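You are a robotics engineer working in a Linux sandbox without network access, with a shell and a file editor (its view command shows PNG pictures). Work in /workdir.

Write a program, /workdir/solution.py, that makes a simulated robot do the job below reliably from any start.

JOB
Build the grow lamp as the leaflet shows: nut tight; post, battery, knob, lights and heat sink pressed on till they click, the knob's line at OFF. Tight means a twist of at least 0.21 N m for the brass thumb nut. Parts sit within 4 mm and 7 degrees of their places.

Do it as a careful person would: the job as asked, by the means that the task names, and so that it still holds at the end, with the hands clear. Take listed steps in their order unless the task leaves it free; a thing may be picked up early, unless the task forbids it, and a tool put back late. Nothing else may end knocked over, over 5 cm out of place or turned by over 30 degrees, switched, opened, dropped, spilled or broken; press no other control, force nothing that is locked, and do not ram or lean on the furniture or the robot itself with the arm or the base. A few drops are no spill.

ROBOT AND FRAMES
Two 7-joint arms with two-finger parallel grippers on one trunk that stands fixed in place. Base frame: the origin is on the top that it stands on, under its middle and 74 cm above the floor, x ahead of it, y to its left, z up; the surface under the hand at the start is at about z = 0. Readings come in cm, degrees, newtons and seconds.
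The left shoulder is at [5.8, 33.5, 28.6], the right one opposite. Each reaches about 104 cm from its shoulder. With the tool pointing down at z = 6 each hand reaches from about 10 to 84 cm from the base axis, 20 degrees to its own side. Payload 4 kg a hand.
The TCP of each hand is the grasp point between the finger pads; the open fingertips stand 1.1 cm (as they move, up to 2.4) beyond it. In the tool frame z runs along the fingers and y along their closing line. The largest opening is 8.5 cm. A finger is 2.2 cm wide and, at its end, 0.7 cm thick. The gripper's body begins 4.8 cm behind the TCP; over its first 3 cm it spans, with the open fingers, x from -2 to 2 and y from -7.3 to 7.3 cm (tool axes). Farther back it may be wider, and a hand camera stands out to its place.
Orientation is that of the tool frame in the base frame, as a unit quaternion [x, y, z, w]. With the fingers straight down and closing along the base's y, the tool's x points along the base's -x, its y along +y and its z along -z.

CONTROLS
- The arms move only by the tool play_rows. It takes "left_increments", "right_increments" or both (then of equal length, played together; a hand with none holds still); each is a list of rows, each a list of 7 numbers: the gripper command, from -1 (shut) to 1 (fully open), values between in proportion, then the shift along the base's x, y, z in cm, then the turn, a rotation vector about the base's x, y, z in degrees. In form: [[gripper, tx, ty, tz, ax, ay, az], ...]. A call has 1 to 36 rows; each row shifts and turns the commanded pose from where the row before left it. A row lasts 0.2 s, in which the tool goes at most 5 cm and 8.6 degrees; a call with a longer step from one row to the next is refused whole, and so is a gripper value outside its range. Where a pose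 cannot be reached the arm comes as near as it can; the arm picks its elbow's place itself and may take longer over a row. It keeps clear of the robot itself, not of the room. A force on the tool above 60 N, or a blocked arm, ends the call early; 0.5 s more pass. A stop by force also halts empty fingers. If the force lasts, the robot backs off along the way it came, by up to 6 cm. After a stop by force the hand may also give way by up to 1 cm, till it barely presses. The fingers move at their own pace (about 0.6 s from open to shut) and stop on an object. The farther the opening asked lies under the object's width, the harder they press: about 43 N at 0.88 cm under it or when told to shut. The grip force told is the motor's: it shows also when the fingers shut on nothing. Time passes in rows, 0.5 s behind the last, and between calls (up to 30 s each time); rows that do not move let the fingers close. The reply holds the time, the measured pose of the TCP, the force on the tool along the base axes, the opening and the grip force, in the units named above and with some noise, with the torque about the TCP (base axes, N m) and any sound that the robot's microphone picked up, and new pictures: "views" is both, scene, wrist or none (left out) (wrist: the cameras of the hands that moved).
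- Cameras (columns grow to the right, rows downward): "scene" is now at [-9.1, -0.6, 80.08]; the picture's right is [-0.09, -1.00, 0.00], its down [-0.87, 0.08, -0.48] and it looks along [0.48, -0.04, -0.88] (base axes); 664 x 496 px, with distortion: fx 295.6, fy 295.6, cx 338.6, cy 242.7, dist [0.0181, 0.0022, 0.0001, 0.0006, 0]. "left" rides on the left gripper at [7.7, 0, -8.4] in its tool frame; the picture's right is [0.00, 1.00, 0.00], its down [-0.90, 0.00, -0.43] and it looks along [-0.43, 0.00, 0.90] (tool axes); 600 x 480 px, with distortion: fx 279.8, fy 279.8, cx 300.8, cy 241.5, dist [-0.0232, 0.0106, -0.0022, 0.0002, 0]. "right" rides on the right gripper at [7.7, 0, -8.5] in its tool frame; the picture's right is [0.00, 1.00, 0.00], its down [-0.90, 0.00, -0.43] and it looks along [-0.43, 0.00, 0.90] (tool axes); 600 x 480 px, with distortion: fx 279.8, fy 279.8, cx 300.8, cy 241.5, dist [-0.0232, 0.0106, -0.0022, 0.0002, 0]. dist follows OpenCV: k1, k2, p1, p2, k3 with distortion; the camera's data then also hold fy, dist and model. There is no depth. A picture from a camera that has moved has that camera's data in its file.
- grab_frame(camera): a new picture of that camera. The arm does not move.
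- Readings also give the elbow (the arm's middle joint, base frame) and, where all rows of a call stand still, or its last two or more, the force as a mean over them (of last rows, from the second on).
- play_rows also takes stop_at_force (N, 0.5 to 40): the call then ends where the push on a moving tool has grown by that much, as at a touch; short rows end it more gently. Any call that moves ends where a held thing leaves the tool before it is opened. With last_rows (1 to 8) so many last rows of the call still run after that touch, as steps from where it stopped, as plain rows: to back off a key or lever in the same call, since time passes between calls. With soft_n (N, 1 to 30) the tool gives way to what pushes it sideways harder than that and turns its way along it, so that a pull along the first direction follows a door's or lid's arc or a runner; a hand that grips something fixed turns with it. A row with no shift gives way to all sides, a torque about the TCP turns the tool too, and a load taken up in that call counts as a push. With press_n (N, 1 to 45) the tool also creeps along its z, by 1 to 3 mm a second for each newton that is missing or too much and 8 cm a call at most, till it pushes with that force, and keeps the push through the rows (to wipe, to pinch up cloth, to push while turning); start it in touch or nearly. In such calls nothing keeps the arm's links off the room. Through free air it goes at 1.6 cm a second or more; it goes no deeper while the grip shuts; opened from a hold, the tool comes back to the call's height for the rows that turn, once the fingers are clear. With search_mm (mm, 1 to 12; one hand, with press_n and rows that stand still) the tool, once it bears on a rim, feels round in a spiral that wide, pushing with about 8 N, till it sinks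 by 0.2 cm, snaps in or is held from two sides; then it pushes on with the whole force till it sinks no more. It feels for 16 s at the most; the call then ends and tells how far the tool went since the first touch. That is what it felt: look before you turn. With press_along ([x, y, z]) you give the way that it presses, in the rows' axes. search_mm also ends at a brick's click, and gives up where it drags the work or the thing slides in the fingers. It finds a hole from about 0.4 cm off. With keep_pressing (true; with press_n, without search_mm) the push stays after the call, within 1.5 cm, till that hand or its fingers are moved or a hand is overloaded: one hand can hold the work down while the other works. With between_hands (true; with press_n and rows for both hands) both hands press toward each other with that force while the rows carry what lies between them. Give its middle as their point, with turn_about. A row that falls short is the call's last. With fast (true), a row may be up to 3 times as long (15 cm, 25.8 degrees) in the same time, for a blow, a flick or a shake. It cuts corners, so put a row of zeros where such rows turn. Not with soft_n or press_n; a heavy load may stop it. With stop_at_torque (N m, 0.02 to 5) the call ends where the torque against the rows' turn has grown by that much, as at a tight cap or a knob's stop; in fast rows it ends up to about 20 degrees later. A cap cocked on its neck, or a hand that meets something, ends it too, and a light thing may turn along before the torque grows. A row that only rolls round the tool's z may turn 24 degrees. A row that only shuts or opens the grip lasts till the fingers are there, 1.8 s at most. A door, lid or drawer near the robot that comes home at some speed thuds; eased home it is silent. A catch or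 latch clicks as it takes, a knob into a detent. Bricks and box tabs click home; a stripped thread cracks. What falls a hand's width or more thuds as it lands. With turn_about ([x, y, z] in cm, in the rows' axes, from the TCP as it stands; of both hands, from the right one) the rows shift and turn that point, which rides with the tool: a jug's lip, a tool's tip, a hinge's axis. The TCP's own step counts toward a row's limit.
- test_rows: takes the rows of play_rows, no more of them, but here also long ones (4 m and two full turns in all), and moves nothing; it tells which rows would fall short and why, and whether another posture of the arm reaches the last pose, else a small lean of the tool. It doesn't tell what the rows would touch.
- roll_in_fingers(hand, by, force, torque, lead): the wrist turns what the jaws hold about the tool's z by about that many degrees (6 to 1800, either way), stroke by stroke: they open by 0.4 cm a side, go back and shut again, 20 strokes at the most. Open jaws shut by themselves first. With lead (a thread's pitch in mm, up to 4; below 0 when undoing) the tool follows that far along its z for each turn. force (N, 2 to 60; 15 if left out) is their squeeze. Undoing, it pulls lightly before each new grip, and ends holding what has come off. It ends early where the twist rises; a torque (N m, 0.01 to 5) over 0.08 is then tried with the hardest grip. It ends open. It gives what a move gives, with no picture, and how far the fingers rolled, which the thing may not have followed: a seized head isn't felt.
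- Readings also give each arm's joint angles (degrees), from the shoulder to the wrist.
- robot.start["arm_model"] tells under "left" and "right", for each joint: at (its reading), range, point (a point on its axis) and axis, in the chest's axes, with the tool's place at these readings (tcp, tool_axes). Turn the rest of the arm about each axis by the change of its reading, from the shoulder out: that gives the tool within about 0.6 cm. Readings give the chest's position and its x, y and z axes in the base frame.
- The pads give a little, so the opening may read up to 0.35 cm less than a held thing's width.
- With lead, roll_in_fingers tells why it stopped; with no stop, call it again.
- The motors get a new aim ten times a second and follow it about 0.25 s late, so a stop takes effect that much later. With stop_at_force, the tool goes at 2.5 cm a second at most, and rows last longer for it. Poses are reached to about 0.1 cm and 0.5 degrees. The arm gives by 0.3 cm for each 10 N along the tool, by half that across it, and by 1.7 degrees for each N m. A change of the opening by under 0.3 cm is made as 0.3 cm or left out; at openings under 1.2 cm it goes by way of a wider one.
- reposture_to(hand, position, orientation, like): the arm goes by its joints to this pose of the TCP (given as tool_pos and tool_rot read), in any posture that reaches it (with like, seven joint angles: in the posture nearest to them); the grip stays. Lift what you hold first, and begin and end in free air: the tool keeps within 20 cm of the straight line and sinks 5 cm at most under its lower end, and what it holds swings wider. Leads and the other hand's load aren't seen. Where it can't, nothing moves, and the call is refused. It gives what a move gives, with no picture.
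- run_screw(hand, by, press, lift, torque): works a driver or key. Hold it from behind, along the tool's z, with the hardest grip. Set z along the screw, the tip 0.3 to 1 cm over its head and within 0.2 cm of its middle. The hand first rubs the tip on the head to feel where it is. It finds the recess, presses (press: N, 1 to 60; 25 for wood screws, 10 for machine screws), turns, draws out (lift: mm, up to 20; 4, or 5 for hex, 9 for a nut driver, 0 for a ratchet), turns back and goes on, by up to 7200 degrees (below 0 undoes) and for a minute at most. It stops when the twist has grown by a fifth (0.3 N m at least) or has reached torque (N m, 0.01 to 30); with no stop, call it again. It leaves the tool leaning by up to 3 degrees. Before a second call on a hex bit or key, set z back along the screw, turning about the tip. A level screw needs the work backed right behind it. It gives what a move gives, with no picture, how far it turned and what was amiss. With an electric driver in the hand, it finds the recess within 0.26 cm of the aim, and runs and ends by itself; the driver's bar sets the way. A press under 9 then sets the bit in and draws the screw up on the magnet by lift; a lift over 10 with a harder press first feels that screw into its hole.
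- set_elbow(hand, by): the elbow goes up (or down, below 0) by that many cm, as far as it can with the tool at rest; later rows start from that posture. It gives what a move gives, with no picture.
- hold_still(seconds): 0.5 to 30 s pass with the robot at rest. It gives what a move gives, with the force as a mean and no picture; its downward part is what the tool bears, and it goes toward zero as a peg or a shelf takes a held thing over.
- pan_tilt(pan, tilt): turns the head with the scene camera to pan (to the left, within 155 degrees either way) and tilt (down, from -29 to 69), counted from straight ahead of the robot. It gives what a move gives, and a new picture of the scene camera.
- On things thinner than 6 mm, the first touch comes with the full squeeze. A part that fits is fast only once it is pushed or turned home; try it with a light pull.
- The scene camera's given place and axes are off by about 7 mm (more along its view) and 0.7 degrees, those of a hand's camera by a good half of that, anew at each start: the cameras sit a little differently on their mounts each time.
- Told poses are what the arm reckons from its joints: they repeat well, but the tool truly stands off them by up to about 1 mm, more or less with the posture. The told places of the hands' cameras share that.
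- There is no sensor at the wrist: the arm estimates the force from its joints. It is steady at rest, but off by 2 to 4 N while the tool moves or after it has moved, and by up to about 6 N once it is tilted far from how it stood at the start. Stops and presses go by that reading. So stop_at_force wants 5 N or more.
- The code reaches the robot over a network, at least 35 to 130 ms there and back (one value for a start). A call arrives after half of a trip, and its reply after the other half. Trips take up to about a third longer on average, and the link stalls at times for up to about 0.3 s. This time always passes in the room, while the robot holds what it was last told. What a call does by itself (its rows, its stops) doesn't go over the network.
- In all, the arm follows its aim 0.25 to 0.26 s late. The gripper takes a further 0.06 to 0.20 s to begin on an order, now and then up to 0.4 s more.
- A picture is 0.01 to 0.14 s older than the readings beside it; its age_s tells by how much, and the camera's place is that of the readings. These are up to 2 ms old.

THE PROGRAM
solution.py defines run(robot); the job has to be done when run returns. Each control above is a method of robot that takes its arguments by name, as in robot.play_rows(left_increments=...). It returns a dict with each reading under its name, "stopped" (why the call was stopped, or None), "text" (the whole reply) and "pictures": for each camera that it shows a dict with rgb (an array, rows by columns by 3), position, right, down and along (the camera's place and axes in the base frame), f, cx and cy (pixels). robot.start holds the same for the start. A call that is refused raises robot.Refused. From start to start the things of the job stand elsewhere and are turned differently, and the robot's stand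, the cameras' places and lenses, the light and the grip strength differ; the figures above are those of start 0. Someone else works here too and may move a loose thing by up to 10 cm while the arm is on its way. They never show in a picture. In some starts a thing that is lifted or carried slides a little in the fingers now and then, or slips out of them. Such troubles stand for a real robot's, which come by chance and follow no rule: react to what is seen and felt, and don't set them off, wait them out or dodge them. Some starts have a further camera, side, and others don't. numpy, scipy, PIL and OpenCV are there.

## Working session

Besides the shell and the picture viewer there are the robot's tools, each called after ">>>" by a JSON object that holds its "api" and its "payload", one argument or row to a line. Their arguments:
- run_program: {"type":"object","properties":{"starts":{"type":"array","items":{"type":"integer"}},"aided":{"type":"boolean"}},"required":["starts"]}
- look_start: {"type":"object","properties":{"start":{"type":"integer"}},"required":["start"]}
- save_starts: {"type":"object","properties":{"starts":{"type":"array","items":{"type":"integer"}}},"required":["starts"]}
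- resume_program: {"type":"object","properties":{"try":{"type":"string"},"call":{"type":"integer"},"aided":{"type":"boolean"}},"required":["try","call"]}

Start 0 reads:
time_s: 0.0
left_tool_pos: [48.8, 24.11, 25.23]
left_tool_rot: [-0.003, 1.0, 0.0, 0.0]
left_contact_force: [-0.1, 0.4, 0.5]
left_moment: [-0.11, 0.02, -0.07]
left_width: 8.51
left_grasp_force: 0.1
left_joint angles: [-19.5, 27.3, -46.8, 90.7, 20.7, 71.0, 148.8]
left_elbow: [23.51, 40.0, 66.2]
right_tool_pos: [43.86, -13.84, 30.66]
right_tool_rot: [0.0, 1.0, 0.0, 0.0]
right_contact_force: [0.1, -0.1, 0.0]
right_moment: [0.02, 0.01, 0.0]
right_width: 8.51
right_grasp_force: 0.2
right_joint angles: [0.4, 20.3, -37.3, 86.2, 12.4, 77.7, 141.4]
right_elbow: [20.28, -33.61, 68.19]
chest position: [-0.01, 0.01, 28.59]
chest axes: [[1.0, 0.0004, 0.0], [-0.0004, 1.0, 0.0], [0.0, 0.0, 1.0]]
head pan, tilt: [-4.9, 61.2]
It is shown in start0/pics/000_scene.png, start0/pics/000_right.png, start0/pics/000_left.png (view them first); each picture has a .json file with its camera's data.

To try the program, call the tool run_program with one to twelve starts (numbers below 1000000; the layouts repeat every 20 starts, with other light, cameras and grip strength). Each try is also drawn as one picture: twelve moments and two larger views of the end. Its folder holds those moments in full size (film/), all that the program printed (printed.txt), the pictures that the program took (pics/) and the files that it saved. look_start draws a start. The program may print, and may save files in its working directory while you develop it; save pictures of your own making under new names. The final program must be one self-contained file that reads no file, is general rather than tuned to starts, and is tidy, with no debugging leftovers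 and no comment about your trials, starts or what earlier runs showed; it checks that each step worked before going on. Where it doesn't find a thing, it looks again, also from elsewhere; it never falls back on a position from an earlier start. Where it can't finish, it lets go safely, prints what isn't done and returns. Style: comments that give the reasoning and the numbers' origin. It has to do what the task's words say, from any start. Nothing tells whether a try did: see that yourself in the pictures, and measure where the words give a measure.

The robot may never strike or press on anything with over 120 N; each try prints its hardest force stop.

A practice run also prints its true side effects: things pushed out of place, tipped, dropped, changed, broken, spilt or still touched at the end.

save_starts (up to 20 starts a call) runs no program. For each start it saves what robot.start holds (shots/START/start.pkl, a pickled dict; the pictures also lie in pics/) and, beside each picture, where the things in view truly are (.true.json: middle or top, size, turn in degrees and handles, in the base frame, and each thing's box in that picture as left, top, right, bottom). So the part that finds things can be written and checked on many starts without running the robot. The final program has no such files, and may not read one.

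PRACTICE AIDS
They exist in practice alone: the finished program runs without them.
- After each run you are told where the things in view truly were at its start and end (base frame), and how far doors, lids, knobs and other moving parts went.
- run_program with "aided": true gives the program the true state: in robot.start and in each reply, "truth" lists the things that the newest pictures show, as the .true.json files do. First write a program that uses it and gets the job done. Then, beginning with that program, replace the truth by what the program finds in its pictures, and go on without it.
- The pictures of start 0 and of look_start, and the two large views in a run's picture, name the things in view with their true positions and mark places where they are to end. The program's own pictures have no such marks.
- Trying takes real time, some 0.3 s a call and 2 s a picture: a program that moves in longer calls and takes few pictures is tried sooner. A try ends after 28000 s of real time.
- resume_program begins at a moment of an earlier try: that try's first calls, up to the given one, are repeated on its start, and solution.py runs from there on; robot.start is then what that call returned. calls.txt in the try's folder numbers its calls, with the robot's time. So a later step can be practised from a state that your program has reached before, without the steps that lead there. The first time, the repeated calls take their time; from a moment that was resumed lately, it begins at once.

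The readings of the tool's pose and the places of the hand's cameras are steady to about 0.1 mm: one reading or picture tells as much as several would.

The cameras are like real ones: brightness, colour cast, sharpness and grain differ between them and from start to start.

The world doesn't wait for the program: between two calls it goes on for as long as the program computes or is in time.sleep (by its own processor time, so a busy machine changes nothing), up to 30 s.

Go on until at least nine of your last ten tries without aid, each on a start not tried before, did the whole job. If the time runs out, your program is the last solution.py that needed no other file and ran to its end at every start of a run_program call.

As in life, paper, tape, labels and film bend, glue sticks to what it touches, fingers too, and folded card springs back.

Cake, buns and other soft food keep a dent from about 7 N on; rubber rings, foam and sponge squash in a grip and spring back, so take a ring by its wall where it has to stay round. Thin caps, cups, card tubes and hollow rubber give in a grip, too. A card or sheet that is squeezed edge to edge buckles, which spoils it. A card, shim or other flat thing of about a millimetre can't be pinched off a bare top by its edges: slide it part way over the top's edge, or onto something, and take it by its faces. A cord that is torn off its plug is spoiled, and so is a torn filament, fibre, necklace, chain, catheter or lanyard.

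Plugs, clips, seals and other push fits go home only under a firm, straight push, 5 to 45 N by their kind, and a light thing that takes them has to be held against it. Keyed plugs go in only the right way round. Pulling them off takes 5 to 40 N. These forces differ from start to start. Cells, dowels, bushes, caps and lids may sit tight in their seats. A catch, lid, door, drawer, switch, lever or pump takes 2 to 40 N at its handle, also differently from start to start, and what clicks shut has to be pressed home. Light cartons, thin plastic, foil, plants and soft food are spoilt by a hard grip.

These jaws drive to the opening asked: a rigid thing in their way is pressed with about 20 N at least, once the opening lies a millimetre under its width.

```bash
cd /workdir; ls -laR . | head -50; cat start0/pics/*.json; nproc; free -g; python3 -V; pip list 2>/dev/null
```

```text
.:
total 16
drwxr-xr-x  4 agent agent 4096 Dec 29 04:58 .
drwxr-xr-x 22 root  root  4096 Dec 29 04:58 ..
drwxr-xr-x  2 agent agent 4096 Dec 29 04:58 pics
drwxr-xr-x  3 agent agent 4096 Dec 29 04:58 start0

./pics:
total 8
drwxr-xr-x 2 agent agent 4096 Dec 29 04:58 .
drwxr-xr-x 4 agent agent 4096 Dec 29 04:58 ..

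./start0:
total 12
drwxr-xr-x 3 agent agent 4096 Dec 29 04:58 .
drwxr-xr-x 4 agent agent 4096 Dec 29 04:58 ..
drwxr-xr-x 2 agent agent 4096 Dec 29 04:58 pics

./start0/pics:
total 1236
drwxr-xr-x 2 agent agent   4096 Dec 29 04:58 .
drwxr-xr-x 3 agent agent   4096 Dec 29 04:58 ..
-rw-r--r-- 1 agent agent    272 Jan  1  1970 000_left.json
-rw-r--r-- 1 agent agent 312747 Jan  1  1970 000_left.png
-rw-r--r-- 1 agent agent    271 Jan  1  1970 000_right.json
-rw-r--r-- 1 agent agent 401247 Jan  1  1970 000_right.png
-rw-r--r-- 1 agent agent    271 Jan  1  1970 000_scene.json
-rw-r--r-- 1 agent agent 526008 Jan  1  1970 000_scene.png
{"position": [41.18, 24.11, 33.63], "right": [-0.0041, 1.0, -0.0009], "down": [0.9027, 0.0042, 0.4301], "along": [0.4301, 0.0009, -0.9027], "f": 279.8, "cx": 300.8, "cy": 241.5, "fy": 279.8, "dist": [-0.0232, 0.0106, -0.0022, 0.0002, 0], "model": "radial", "age_s": 0.054}{"position": [36.18, -13.85, 39.22], "right": [0.0003, 1.0, -0.0009], "down": [0.9031, 0.0001, 0.4294], "along": [0.4294, -0.001, -0.9031], "f": 279.8, "cx": 300.8, "cy": 241.5, "fy": 279.8, "dist": [-0.0232, 0.0106, -0.0022, 0.0002, 0], "model": "radial", "age_s": 0.04}{"position": [-9.1, -0.6, 80.08], "right": [-0.0859, -0.9963, 0.0], "down": [-0.8731, 0.0753, -0.4817], "along": [0.4799, -0.0414, -0.8764], "f": 295.6, "cx": 338.6, "cy": 242.7, "fy": 295.6, "dist": [0.0181, 0.0022, 0.0001, 0.0006, 0], "model": "radial", "age_s": 0.046}2
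               total        used        free      shared  buff/cache   available
Mem:               3           0           3           0           0           3
Swap:              0           0           0
Python 3.13.15
```

View /workdir/start0/pics/000_scene.png

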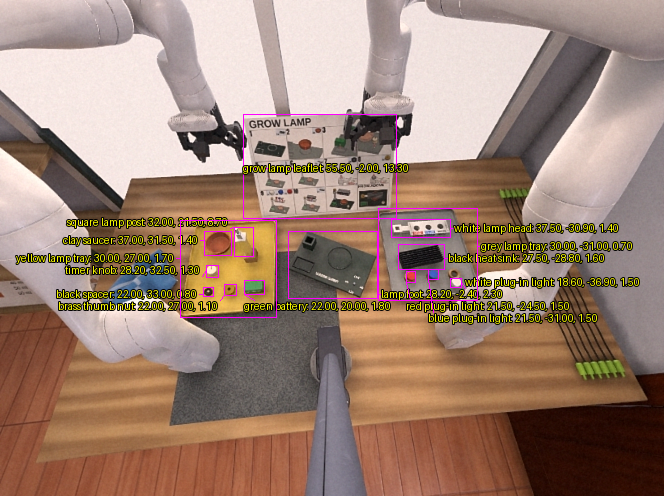

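View /workdir/start0/pics/000_right.png

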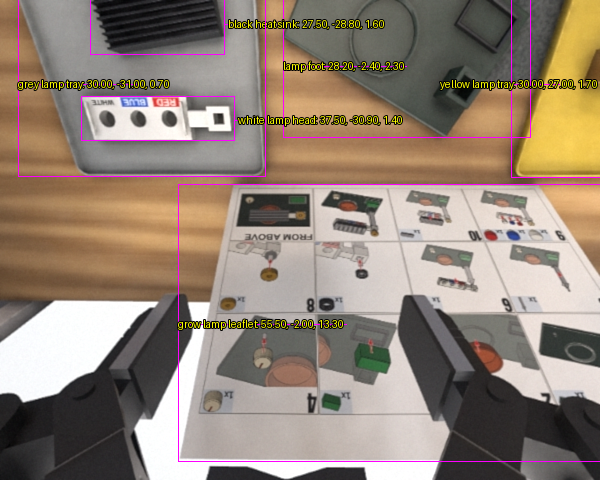

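View /workdir/start0/pics/000_left.png

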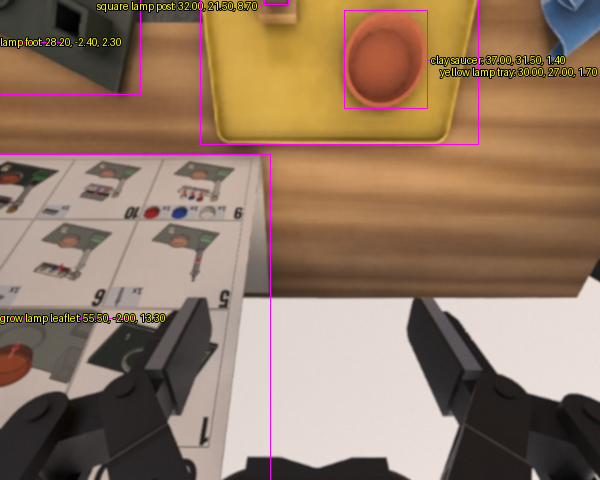

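>>> {"api": "save_starts", "payload": {
  "starts": [0,1,2,3,4,5,6,7,8,9,10,11,12,13,14,15,16,17,18,19]
}}

```text
shots/0: start.pkl, pics/000_scene.true.json, pics/000_right.true.json, pics/000_left.true.json
shots/1: start.pkl, pics/000_scene.true.json, pics/000_right.true.json, pics/000_left.true.json, pics/000_side.true.json
shots/2: start.pkl, pics/000_scene.true.json, pics/000_right.true.json, pics/000_left.true.json, pics/000_side.true.json
shots/3: start.pkl, pics/000_scene.true.json, pics/000_right.true.json, pics/000_left.true.json
shots/4: start.pkl, pics/000_scene.true.json, pics/000_right.true.json, pics/000_left.true.json, pics/000_side.true.json
shots/5: start.pkl, pics/000_scene.true.json, pics/000_right.true.json, pics/000_left.true.json
shots/6: start.pkl, pics/000_scene.true.json, pics/000_right.true.json, pics/000_left.true.json
shots/7: start.pkl, pics/000_scene.true.json, pics/000_right.true.json, pics/000_left.true.json
shots/8: start.pkl, pics/000_scene.true.json, pics/000_right.true.json, pics/000_left.true.json
shots/9: start.pkl, pics/000_scene.true.json, pics/000_right.true.json, pics/000_left.true.json, pics/000_side.true.json
shots/10: start.pkl, pics/000_scene.true.json, pics/000_right.true.json, pics/000_left.true.json
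shots/11: start.pkl, pics/000_scene.true.json, pics/000_right.true.json, pics/000_left.true.json
shots/12: start.pkl, pics/000_scene.true.json, pics/000_right.true.json, pics/000_left.true.json
shots/13: start.pkl, pics/000_scene.true.json, pics/000_right.true.json, pics/000_left.true.json
shots/14: start.pkl, pics/000_scene.true.json, pics/000_right.true.json, pics/000_left.true.json
shots/15: start.pkl, pics/000_scene.true.json, pics/000_right.true.json, pics/000_left.true.json
shots/16: start.pkl, pics/000_scene.true.json, pics/000_right.true.json, pics/000_left.true.json
shots/17: start.pkl, pics/000_scene.true.json, pics/000_right.true.json, pics/000_left.true.json
shots/18: start.pkl, pics/000_scene.true.json, pics/000_right.true.json, pics/000_left.true.json, pics/000_side.true.json
shots/19: start.pkl, pics/000_scene.true.json, pics/000_right.true.json, pics/000_left.true.json
```

```bash
cd /workdir; ls shots shots/0 shots/0/pics; cat shots/0/pics/*scene.true.json; python3 -c "
import pickle
d=pickle.load(open('shots/0/start.pkl','rb'))
for k,v in d.items():
    if k=='pictures':
        for c,p in v.items(): print(c,{a:(b if a!='rgb' else b.shape) for a,b in p.items()})
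    else: print(k,repr(v))
"; python3 -c "import cv2,scipy,numpy,PIL;print(cv2.__version__,scipy.__version__,numpy.__version__,PIL.__version__)"; which gcc g++ cc; python3 -c "help('modules')" | tail -80
```

```text
shots:
0
1
10
11
12
13
14
15
16
17
18
19
2
3
4
5
6
7
8
9

shots/0:
pics
start.pkl

shots/0/pics:
000_left.json
000_left.png
000_left.true.json
000_right.json
000_right.png
000_right.true.json
000_scene.json
000_scene.png
000_scene.true.json
{"time_s": 0.0, "things": [{"name": "lamp foot", "centre": [28.2, -2.4, 2.3], "size": [23.0, 14.0, 4.6], "yaw": -117.0, "tilt": 0, "foot_top_z": [0.0, 4.6], "box": [288, 231, 377, 298]}, {"name": "clay saucer", "centre": [37.0, 31.5, 1.4], "size": [7.8, 7.8, 2.0], "yaw": -90.0, "tilt": 0, "foot_top_z": [0.4, 2.4], "box": [204, 231, 231, 255]}, {"name": "white lamp head", "centre": [37.5, -30.9, 1.4], "size": [17.5, 4.8, 2.0], "yaw": -90.0, "tilt": 0, "foot_top_z": [0.4, 2.4], "box": [391, 219, 450, 237]}, {"name": "black spacer", "centre": [22.0, 33.0, 0.8], "size": [2.2, 2.2, 0.8], "yaw": -90.0, "tilt": 0, "foot_top_z": [0.4, 1.2], "box": [203, 287, 213, 296]}, {"name": "green battery", "centre": [22.0, 20.0, 1.8], "size": [5.0, 2.8, 2.8], "yaw": -90.0, "tilt": 0, "foot_top_z": [0.4, 3.2], "box": [244, 280, 264, 294]}, {"name": "timer knob", "centre": [28.2, 32.5, 1.3], "size": [2.8, 2.8, 1.8], "yaw": -90.0, "tilt": 0, "foot_top_z": [0.4, 2.2], "box": [206, 265, 218, 277]}, {"name": "square lamp post", "centre": [32.0, 21.5, 8.7], "size": [2.7, 2.7, 16.6], "yaw": -90.0, "tilt": 0, "foot_top_z": [0.4, 17.0], "box": [234, 227, 253, 256]}, {"name": "brass thumb nut", "centre": [22.0, 27.0, 1.1], "size": [3.0, 3.0, 1.4], "yaw": -90.0, "tilt": 0, "foot_top_z": [0.4, 1.8], "box": [224, 284, 236, 295]}, {"name": "red plug-in light",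 "centre": [21.5, -24.5, 1.5], "size": [2.6, 2.6, 2.2], "yaw": -90.0, "tilt": 0, "foot_top_z": [0.4, 2.7], "box": [406, 271, 415, 282]}, {"name": "blue plug-in light", "centre": [21.5, -31.0, 1.5], "size": [2.6, 2.6, 2.2], "yaw": -90.0, "tilt": 0, "foot_top_z": [0.4, 2.7], "box": [428, 269, 438, 279]}, {"name": "white plug-in light", "centre": [18.6, -36.9, 1.5], "size": [2.6, 2.6, 2.2], "yaw": -101.0, "tilt": 0, "foot_top_z": [0.4, 2.6], "box": [450, 278, 461, 287]}, {"name": "black heat sink", "centre": [27.5, -28.8, 1.6], "size": [12.3, 4.7, 2.4], "yaw": -82.0, "tilt": 0, "foot_top_z": [0.4, 2.8], "box": [398, 244, 444, 269]}, {"name": "grow lamp leaflet", "centre": [55.5, -2.0, 13.3], "size": [42.0, 19.3, 26.5], "yaw": -90.0, "tilt": 0, "foot_top_z": [0.0, 26.5], "box": [243, 114, 396, 218]}, {"name": "yellow lamp tray", "centre": [30.0, 27.0, 1.7], "size": [25.0, 29.0, 3.4], "yaw": -90.0, "tilt": 0, "foot_top_z": [0.0, 3.4], "box": [180, 220, 276, 317]}, {"name": "grey lamp tray", "centre": [30.0, -31.0, 0.7], "size": [25.0, 29.0, 1.4], "yaw": -90.0, "tilt": 0, "foot_top_z": [0.0, 1.5], "box": [378, 208, 477, 300]}]}stopped None
text 'time_s: 0.0\nleft_tool_pos: [48.8, 24.11, 25.23]\nleft_tool_rot: [-0.003, 1.0, 0.0, 0.0]\nleft_contact_force: [-0.1, 0.4, 0.5]\nleft_moment: [-0.11, 0.02, -0.07]\nleft_width: 8.51\nleft_grasp_force: 0.1\nleft_joint angles: [-19.5, 27.3, -46.8, 90.7, 20.7, 71.0, 148.8]\nleft_elbow: [23.51, 40.0, 66.2]\nright_tool_pos: [43.86, -13.84, 30.66]\nright_tool_rot: [0.0, 1.0, 0.0, 0.0]\nright_contact_force: [0.1, -0.1, 0.0]\nright_moment: [0.02, 0.01, 0.0]\nright_width: 8.51\nright_grasp_force: 0.2\nright_joint angles: [0.4, 20.3, -37.3, 86.2, 12.4, 77.7, 141.4]\nright_elbow: [20.28, -33.61, 68.19]\nchest position: [-0.01, 0.01, 28.59]\nchest axes: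 [[1.0, 0.0004, 0.0], [-0.0004, 1.0, 0.0], [0.0, 0.0, 1.0]]\nhead pan, tilt: [-4.9, 61.2]'
time_s 0.0
left_tool_pos [48.8, 24.11, 25.23]
left_tool_rot [-0.003, 1.0, 0.0, 0.0]
left_contact_force [-0.1, 0.4, 0.5]
left_moment [-0.11, 0.02, -0.07]
left_width 8.51
left_grasp_force 0.1
left_joint angles [-19.5, 27.3, -46.8, 90.7, 20.7, 71.0, 148.8]
left_elbow [23.51, 40.0, 66.2]
right_tool_pos [43.86, -13.84, 30.66]
right_tool_rot [0.0, 1.0, 0.0, 0.0]
right_contact_force [0.1, -0.1, 0.0]
right_moment [0.02, 0.01, 0.0]
right_width 8.51
right_grasp_force 0.2
right_joint angles [0.4, 20.3, -37.3, 86.2, 12.4, 77.7, 141.4]
right_elbow [20.28, -33.61, 68.19]
chest position [-0.01, 0.01, 28.59]
chest axes [[1.0, 0.0004, 0.0], [-0.0004, 1.0, 0.0], [0.0, 0.0, 1.0]]
head pan, tilt [-4.9, 61.2]
scene {'position': array([-9.1 , -0.6 , 80.08]), 'right': array([-0.0859, -0.9963,  0.    ]), 'down': array([-0.8731,  0.0753, -0.4817]), 'along': array([ 0.4799, -0.0414, -0.8764]), 'f': 295.6, 'cx': 338.6, 'cy': 242.7, 'fy': 295.6, 'dist': array([0.0181, 0.0022, 0.0001, 0.0006, 0.    ]), 'model': 'radial', 'age_s': 0.046, 'rgb': (496, 664, 3)}
right {'position': array([ 36.18, -13.85,  39.22]), 'right': array([ 3.e-04,  1.e+00, -9.e-04]), 'down': array([9.031e-01, 1.000e-04, 4.294e-01]), 'along': array([ 0.4294, -0.001 , -0.9031]), 'f': 279.8, 'cx': 300.8, 'cy': 241.5, 'fy': 279.8, 'dist': array([-0.0232,  0.0106, -0.0022,  0.0002,  0.    ]), 'model': 'radial', 'age_s': 0.04, 'rgb': (480, 600, 3)}
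left {'position': array([41.18, 24.11, 33.63]), 'right': array([-4.1e-03,  1.0e+00, -9.0e-04]), 'down': array([0.9027, 0.0042, 0.4301]), 'along': array([ 4.301e-01,  9.000e-04, -9.027e-01]), 'f': 279.8, 'cx': 300.8, 'cy': 241.5, 'fy': 279.8, 'dist': array([-0.0232,  0.0106, -0.0022,  0.0002,  0.    ]), 'model': 'radial', 'age_s': 0.054, 'rgb': (480, 600, 3)}
arm_model {'left': {'at': [-19.47, 27.29, -46.78, 90.73, 20.68, 70.98, 148.79], 'range': [[-175.0, 175.0], [-126.0, 126.0], [-175.0, 175.0], [2.0, 145.0], [-175.0, 175.0], [-117.0, 117.0], [-175.0, 175.0]], 'point': [[6.0, 33.0, -12.83], [5.82, 33.51, 0.0], [14.7, 37.32, 18.7], [23.55, 39.99, 37.61], [40.21, 29.31, 31.05], [48.8, 24.14, 27.6], [48.8, 24.12, 10.85]], 'axis': [[0.0, 0.0, -1.0], [-0.3333, 0.9428, 0.0], [0.4322, 0.1528, 0.8887], [0.3824, 0.8615, -0.3341], [0.8111, -0.4862, -0.3252], [0.5141, 0.8578, -0.0001], [0.0006, -0.0005, -1.0]], 'slides': [False, False, False, False, False, False, False], 'tcp': [48.81, 24.11, -3.35], 'tool_axes': [[-1.0, -0.0047, -0.0006], [-0.0047, 1.0, -0.0005], [0.0006, -0.0005, -1.0]]}, 'right': {'at': [0.43, 20.31, -37.3, 86.18, 12.44, 77.71, 141.35], 'range': [[-175.0, 175.0], [-126.0, 126.0], [-175.0, 175.0], [2.0, 145.0], [-175.0, 175.0], [-117.0, 117.0], [-175.0, 175.0]], 'point': [[6.0, -33.0, -12.83], [6.0, -33.54, 0.0], [13.31, -34.12, 19.73], [20.25, -33.56, 39.6], [35.78, -20.33, 35.29], [43.85, -13.85, 33.03], [43.84, -13.84, 16.29]], 'axis': [[0.0, 0.0, 1.0], [-0.0076, 1.0, 0.0], [-0.3471, -0.0026, -0.9378], [-0.5743, 0.7912, 0.2103], [-0.7629, -0.6104, 0.2131], [-0.6248, 0.7808, -0.0001], [0.0001, 0.0002, 1.0]], 'slides': [False, False, False, False, False, False, False], 'tcp': [43.84, -13.85, 2.08], 'tool_axes': [[-1.0, -0.0003, 0.0001], [-0.0003, 1.0, -0.0002],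 [-0.0001, -0.0002, -1.0]]}}
4.12.0 1.16.1 2.3.5 12.3.0
__future__          _string             fileinput           resource
__hello__           _strptime           fnmatch             rlcompleter
__phello__          _struct             fractions           robot_link
_abc                _suggestions        fsspec              runpy
_aix_support        _symtable           ftplib              sched
_android_support    _sysconfig          functools           scipy
_apple_support      _sysconfigdata__linux_x86_64-linux-gnu gc                  secrets
_ast                _testbuffer         genericpath         select
_asyncio            _testcapi           getopt              selectors
_bisect             _testclinic         getpass             shelve
_blake2             _testclinic_limited gettext             shlex
_bz2                _testexternalinspection glfw                shutil
_codecs             _testimportmultiple glob                signal
_codecs_cn          _testinternalcapi   graphlib            site
_codecs_hk          _testlimitedcapi    grp                 smtplib
_codecs_iso2022     _testmultiphase     gzip                socket
_codecs_jp          _testsinglephase    hashlib             socketserver
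_codecs_kr          _thread             heapq               sqlite3
_codecs_tw          _threading_local    hmac                sre_compile
_collections        _tokenize           html                sre_constants
_collections_abc    _tracemalloc        http                sre_parse
_colorize           _typing             idlelib             ssl
_compat_pickle      _uuid               imaplib             stat
_compression        _warnings           importlib           statistics
_contextvars        _weakref            importlib_resources string
_csv                _weakrefset         inspect             stringprep
_ctypes             _xxtestfuzz         io                  struct
_ctypes_test        _zoneinfo           ipaddress           subprocess
_curses             abc                 itertools           symtable
_curses_panel       absl                json                sys
_datetime           antigravity         keyword             sysconfig
_dbm                argparse            linecache           syslog
_decimal            array               locale              tabnanny
_elementtree        ast                 logging             tarfile
_functools          asyncio             lzma                tempfile
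_gdbm               atexit              mailbox             termios
_hashlib            base64              marshal             test
_heapq              bdb                 math                textwrap
_imp                binascii            mimetypes           this
_interpchannels     bisect              mmap                threading
_interpqueues       builtins            modulefinder        time
_interpreters       bz2                 mujoco              timeit
_io                 cProfile            multiprocessing     tkinter
_ios_support        calendar            netrc               token
_json               cmath               ntpath              tokenize
_locale             cmd                 nturl2path          tomllib
_lsprof             code                numbers             trace
_lzma               codecs              numpy               traceback
_markupbase         codeop              opcode              tracemalloc
_md5                collections         operator            tty
_multibytecodec     colorsys            optparse            turtle
_multiprocessing    compileall          os                  turtledemo
_opcode             concurrent          pathlib             types
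_opcode_metadata    configparser        pdb                 typing
_operator           contextlib          pickle              typing_extensions
_osx_support        contextvars         pickletools         unicodedata
_pickle             copy                pkgutil             unittest
_posixshmem         copyreg             platform            urllib
_posixsubprocess    csv                 plistlib            uuid
_py_abc             ctypes              poplib              venv
_pydatetime         curses              posix               warnings
_pydecimal          cv2                 posixpath           wave
_pyio               dataclasses         pprint              weakref
_pylong             datetime            profile             webbrowser
_pyrepl             dbm                 pstats              wsgiref
_queue              decimal             pty                 xml
_random             difflib             pwd                 xmlrpc
_sha1               dis                 py_compile          xxlimited
_sha2               doctest             pyclbr              xxlimited_35
_sha3               email               pydoc               xxsubtype
_signal             encodings           pydoc_data          zipapp
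_sitebuiltins       ensurepip           pyexpat             zipfile
_socket             enum                queue               zipimport
_sqlite3            errno               quopri              zipp
_sre                etils               random              zlib
_ssl                faulthandler        re                  zoneinfo

Enter any module name to get more help.  Or, type "modules spam" to search
for modules whose name or summary contain the string "spam".
which: no gcc in (/usr/local/sbin:/usr/local/bin:/usr/sbin:/usr/bin:/sbin:/bin)
which: no g++ in (/usr/local/sbin:/usr/local/bin:/usr/sbin:/usr/bin:/sbin:/bin)
which: no cc in (/usr/local/sbin:/usr/local/bin:/usr/sbin:/usr/bin:/sbin:/bin)
```

```bash
cd /workdir; mkdir -p dev view; cat > dev/montage.py <<'E'
import cv2, numpy as np, sys
def montage(ims, cols):
    h=max(i.shape[0] for i in ims); w=max(i.shape[1] for i in ims)
    rows=(len(ims)+cols-1)//cols
    M=np.zeros((rows*h,cols*w,3),np.uint8)
    for k,i in enumerate(ims):
        M[k//cols*h:k//cols*h+i.shape[0],k%cols*w:k%cols*w+i.shape[1]]=i
    return M
E
python3 - <<'E'
import sys; sys.path.insert(0,'dev')
from montage import *
import json,pickle
for a in (0,10):
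  ims=[]
  for s in range(a,a+10):
    im=cv2.imread(f'shots/{s}/pics/000_scene.png')
    im=cv2.resize(im,(664,496)); cv2.putText(im,str(s),(10,30),0,1,(0,255,0),2)
    ims.append(im)
  cv2.imwrite(f'view/scenes{a}.png',montage(ims,3))
for s in range(20):
    d=pickle.load(open(f'shots/{s}/start.pkl','rb'))
    print(s,d['left_tool_pos'],d['right_tool_pos'],d['chest position'],d['head pan, tilt'] if 'head pan, tilt' in d else None,{c:(p['rgb'].shape,p['f'],p['position']) for c,p in d['pictures'].items() if c in('scene','side')}, d['pictures']['left']['f'],d['pictures']['left']['rgb'].shape)
E
```

```text
0 [48.8, 24.11, 25.23] [43.86, -13.84, 30.66] [-0.01, 0.01, 28.59] [-4.9, 61.2] {'scene': ((496, 664, 3), 295.6, array([-9.1 , -0.6 , 80.08]))} 279.8 (480, 600, 3)
1 [37.99, 25.86, 34.82] [45.23, -8.38, 31.66] [0.0, 0.01, 28.56] None {'scene': ((496, 664, 3), 317.0, array([-170.02,  -60.59,  146.52])), 'side': ((432, 536, 3), 244.0, array([  4.62, -57.15, 159.02]))} 279.8 (480, 600, 3)
2 [43.91, 13.65, 27.78] [47.84, -25.83, 32.58] [0.01, -0.01, 28.58] [-5.8, 65.1] {'scene': ((496, 664, 3), 282.7, array([-9.64, -0.65, 79.62])), 'side': ((432, 536, 3), 231.7, array([ 52.79, -54.58, 140.28]))} 279.8 (480, 600, 3)
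3 [41.73, 19.49, 30.44] [44.6, -11.24, 29.43] [0.01, -0.01, 28.58] [-19.9, 68.8] {'scene': ((496, 664, 3), 254.5, array([-10.46,  -2.  ,  79.24]))} 279.8 (480, 600, 3)
4 [45.48, 29.76, 29.4] [44.53, -11.22, 32.4] [-0.01, 0.0, 28.57] None {'scene': ((496, 664, 3), 315.8, array([-172.37,  -59.75,  144.02])), 'side': ((432, 536, 3), 255.8, array([  5.89, -65.8 , 143.86]))} 279.8 (480, 600, 3)
5 [41.03, 42.31, 27.62] [37.63, -0.78, 34.31] [-0.0, 0.0, 28.59] [1.1, 61.6] {'scene': ((496, 664, 3), 307.5, array([-9.13,  0.13, 80.04]))} 279.8 (480, 600, 3)
6 [41.39, 20.0, 33.03] [42.83, -16.73, 32.18] [0.0, 0.01, 28.58] [-10.8, 60.5] {'scene': ((496, 664, 3), 337.0, array([-9.11, -1.31, 80.16]))} 279.8 (480, 600, 3)
7 [39.35, 23.91, 33.09] [43.1, -16.03, 33.8] [-0.01, -0.01, 28.58] [8.1, 68.8] {'scene': ((496, 664, 3), 269.8, array([-10.17,   0.83,  79.23]))} 279.8 (480, 600, 3)
8 [42.37, 34.16, 30.06] [45.34, -7.77, 30.44] [-0.0, -0.01, 28.58] [5.9, 60.7] {'scene': ((496, 664, 3), 260.9, array([-9.06,  0.72, 80.14]))} 279.8 (480, 600, 3)
9 [41.26, 20.28, 34.73] [44.06, -13.4, 31.62] [-0.0, -0.01, 28.59] None {'scene': ((496, 664, 3), 289.3, array([  1.33, -64.64, 152.11])), 'side': ((432, 536, 3), 265.3, array([-173.86,  -56.18,  152.42]))} 279.8 (480, 600, 3)
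10 [44.4, 11.93, 29.09] [45.93, -29.05, 33.61] [0.0, 0.0, 28.56] [-14.2, 50.2] {'scene': ((496, 664, 3), 280.0, array([-8.05, -2.02, 81.53]))} 279.8 (480, 600, 3)
11 [47.11, 27.1, 30.88] [43.61, -14.53, 34.1] [-0.02, -0.0, 28.59] [-4.0, 65.3] {'scene': ((496, 664, 3), 294.5, array([-9.64, -0.45, 79.61]))} 279.8 (480, 600, 3)
12 [52.27, 46.16, 29.23] [45.8, -3.96, 26.11] [0.01, -0.01, 28.6] [-1.5, 60.2] {'scene': ((496, 664, 3), 257.1, array([-8.95, -0.18, 80.2 ]))} 279.8 (480, 600, 3)
13 [43.54, 14.61, 30.77] [42.57, -17.22, 29.26] [-0.0, 0.0, 28.6] [-13.0, 64.6] {'scene': ((496, 664, 3), 336.7, array([-9.69, -1.46, 79.69]))} 279.8 (480, 600, 3)
14 [36.53, 8.97, 34.4] [46.77, -27.72, 25.47] [-0.01, -0.0, 28.58] [-5.5, 68.3] {'scene': ((496, 664, 3), 346.8, array([-10.07,  -0.58,  79.29]))} 279.8 (480, 600, 3)
15 [36.45, 9.26, 34.2] [46.71, -27.75, 32.07] [-0.0, 0.01, 28.59] [-22.2, 68.8] {'scene': ((496, 664, 3), 252.5, array([-10.55,  -2.23,  79.23]))} 279.8 (480, 600, 3)
16 [44.49, 11.66, 32.39] [46.4, -28.31, 28.7] [-0.02, 0.01, 28.58] [-8.4, 68.8] {'scene': ((496, 664, 3), 336.2, array([-10.18,  -0.87,  79.24]))} 279.8 (480, 600, 3)
17 [47.03, 43.67, 31.83] [37.61, -0.67, 29.94] [0.0, -0.01, 28.58] [-3.7, 62.8] {'scene': ((496, 664, 3), 261.1, array([-9.31, -0.43, 79.89]))} 279.8 (480, 600, 3)
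18 [40.08, 22.58, 33.81] [44.33, -12.24, 27.76] [-0.01, -0.01, 28.58] [-13.1, 63.3] {'scene': ((496, 664, 3), 317.3, array([-9.53, -1.51, 79.83])), 'side': ((432, 536, 3), 242.0, array([ 50.48, -52.4 , 134.31]))} 279.8 (480, 600, 3)
19 [40.34, 22.16, 29.1] [44.85, -10.33, 25.32] [-0.01, 0.02, 28.57] [-3.3, 65.3] {'scene': ((496, 664, 3), 267.3, array([-9.63, -0.37, 79.61]))} 279.8 (480, 600, 3)
```

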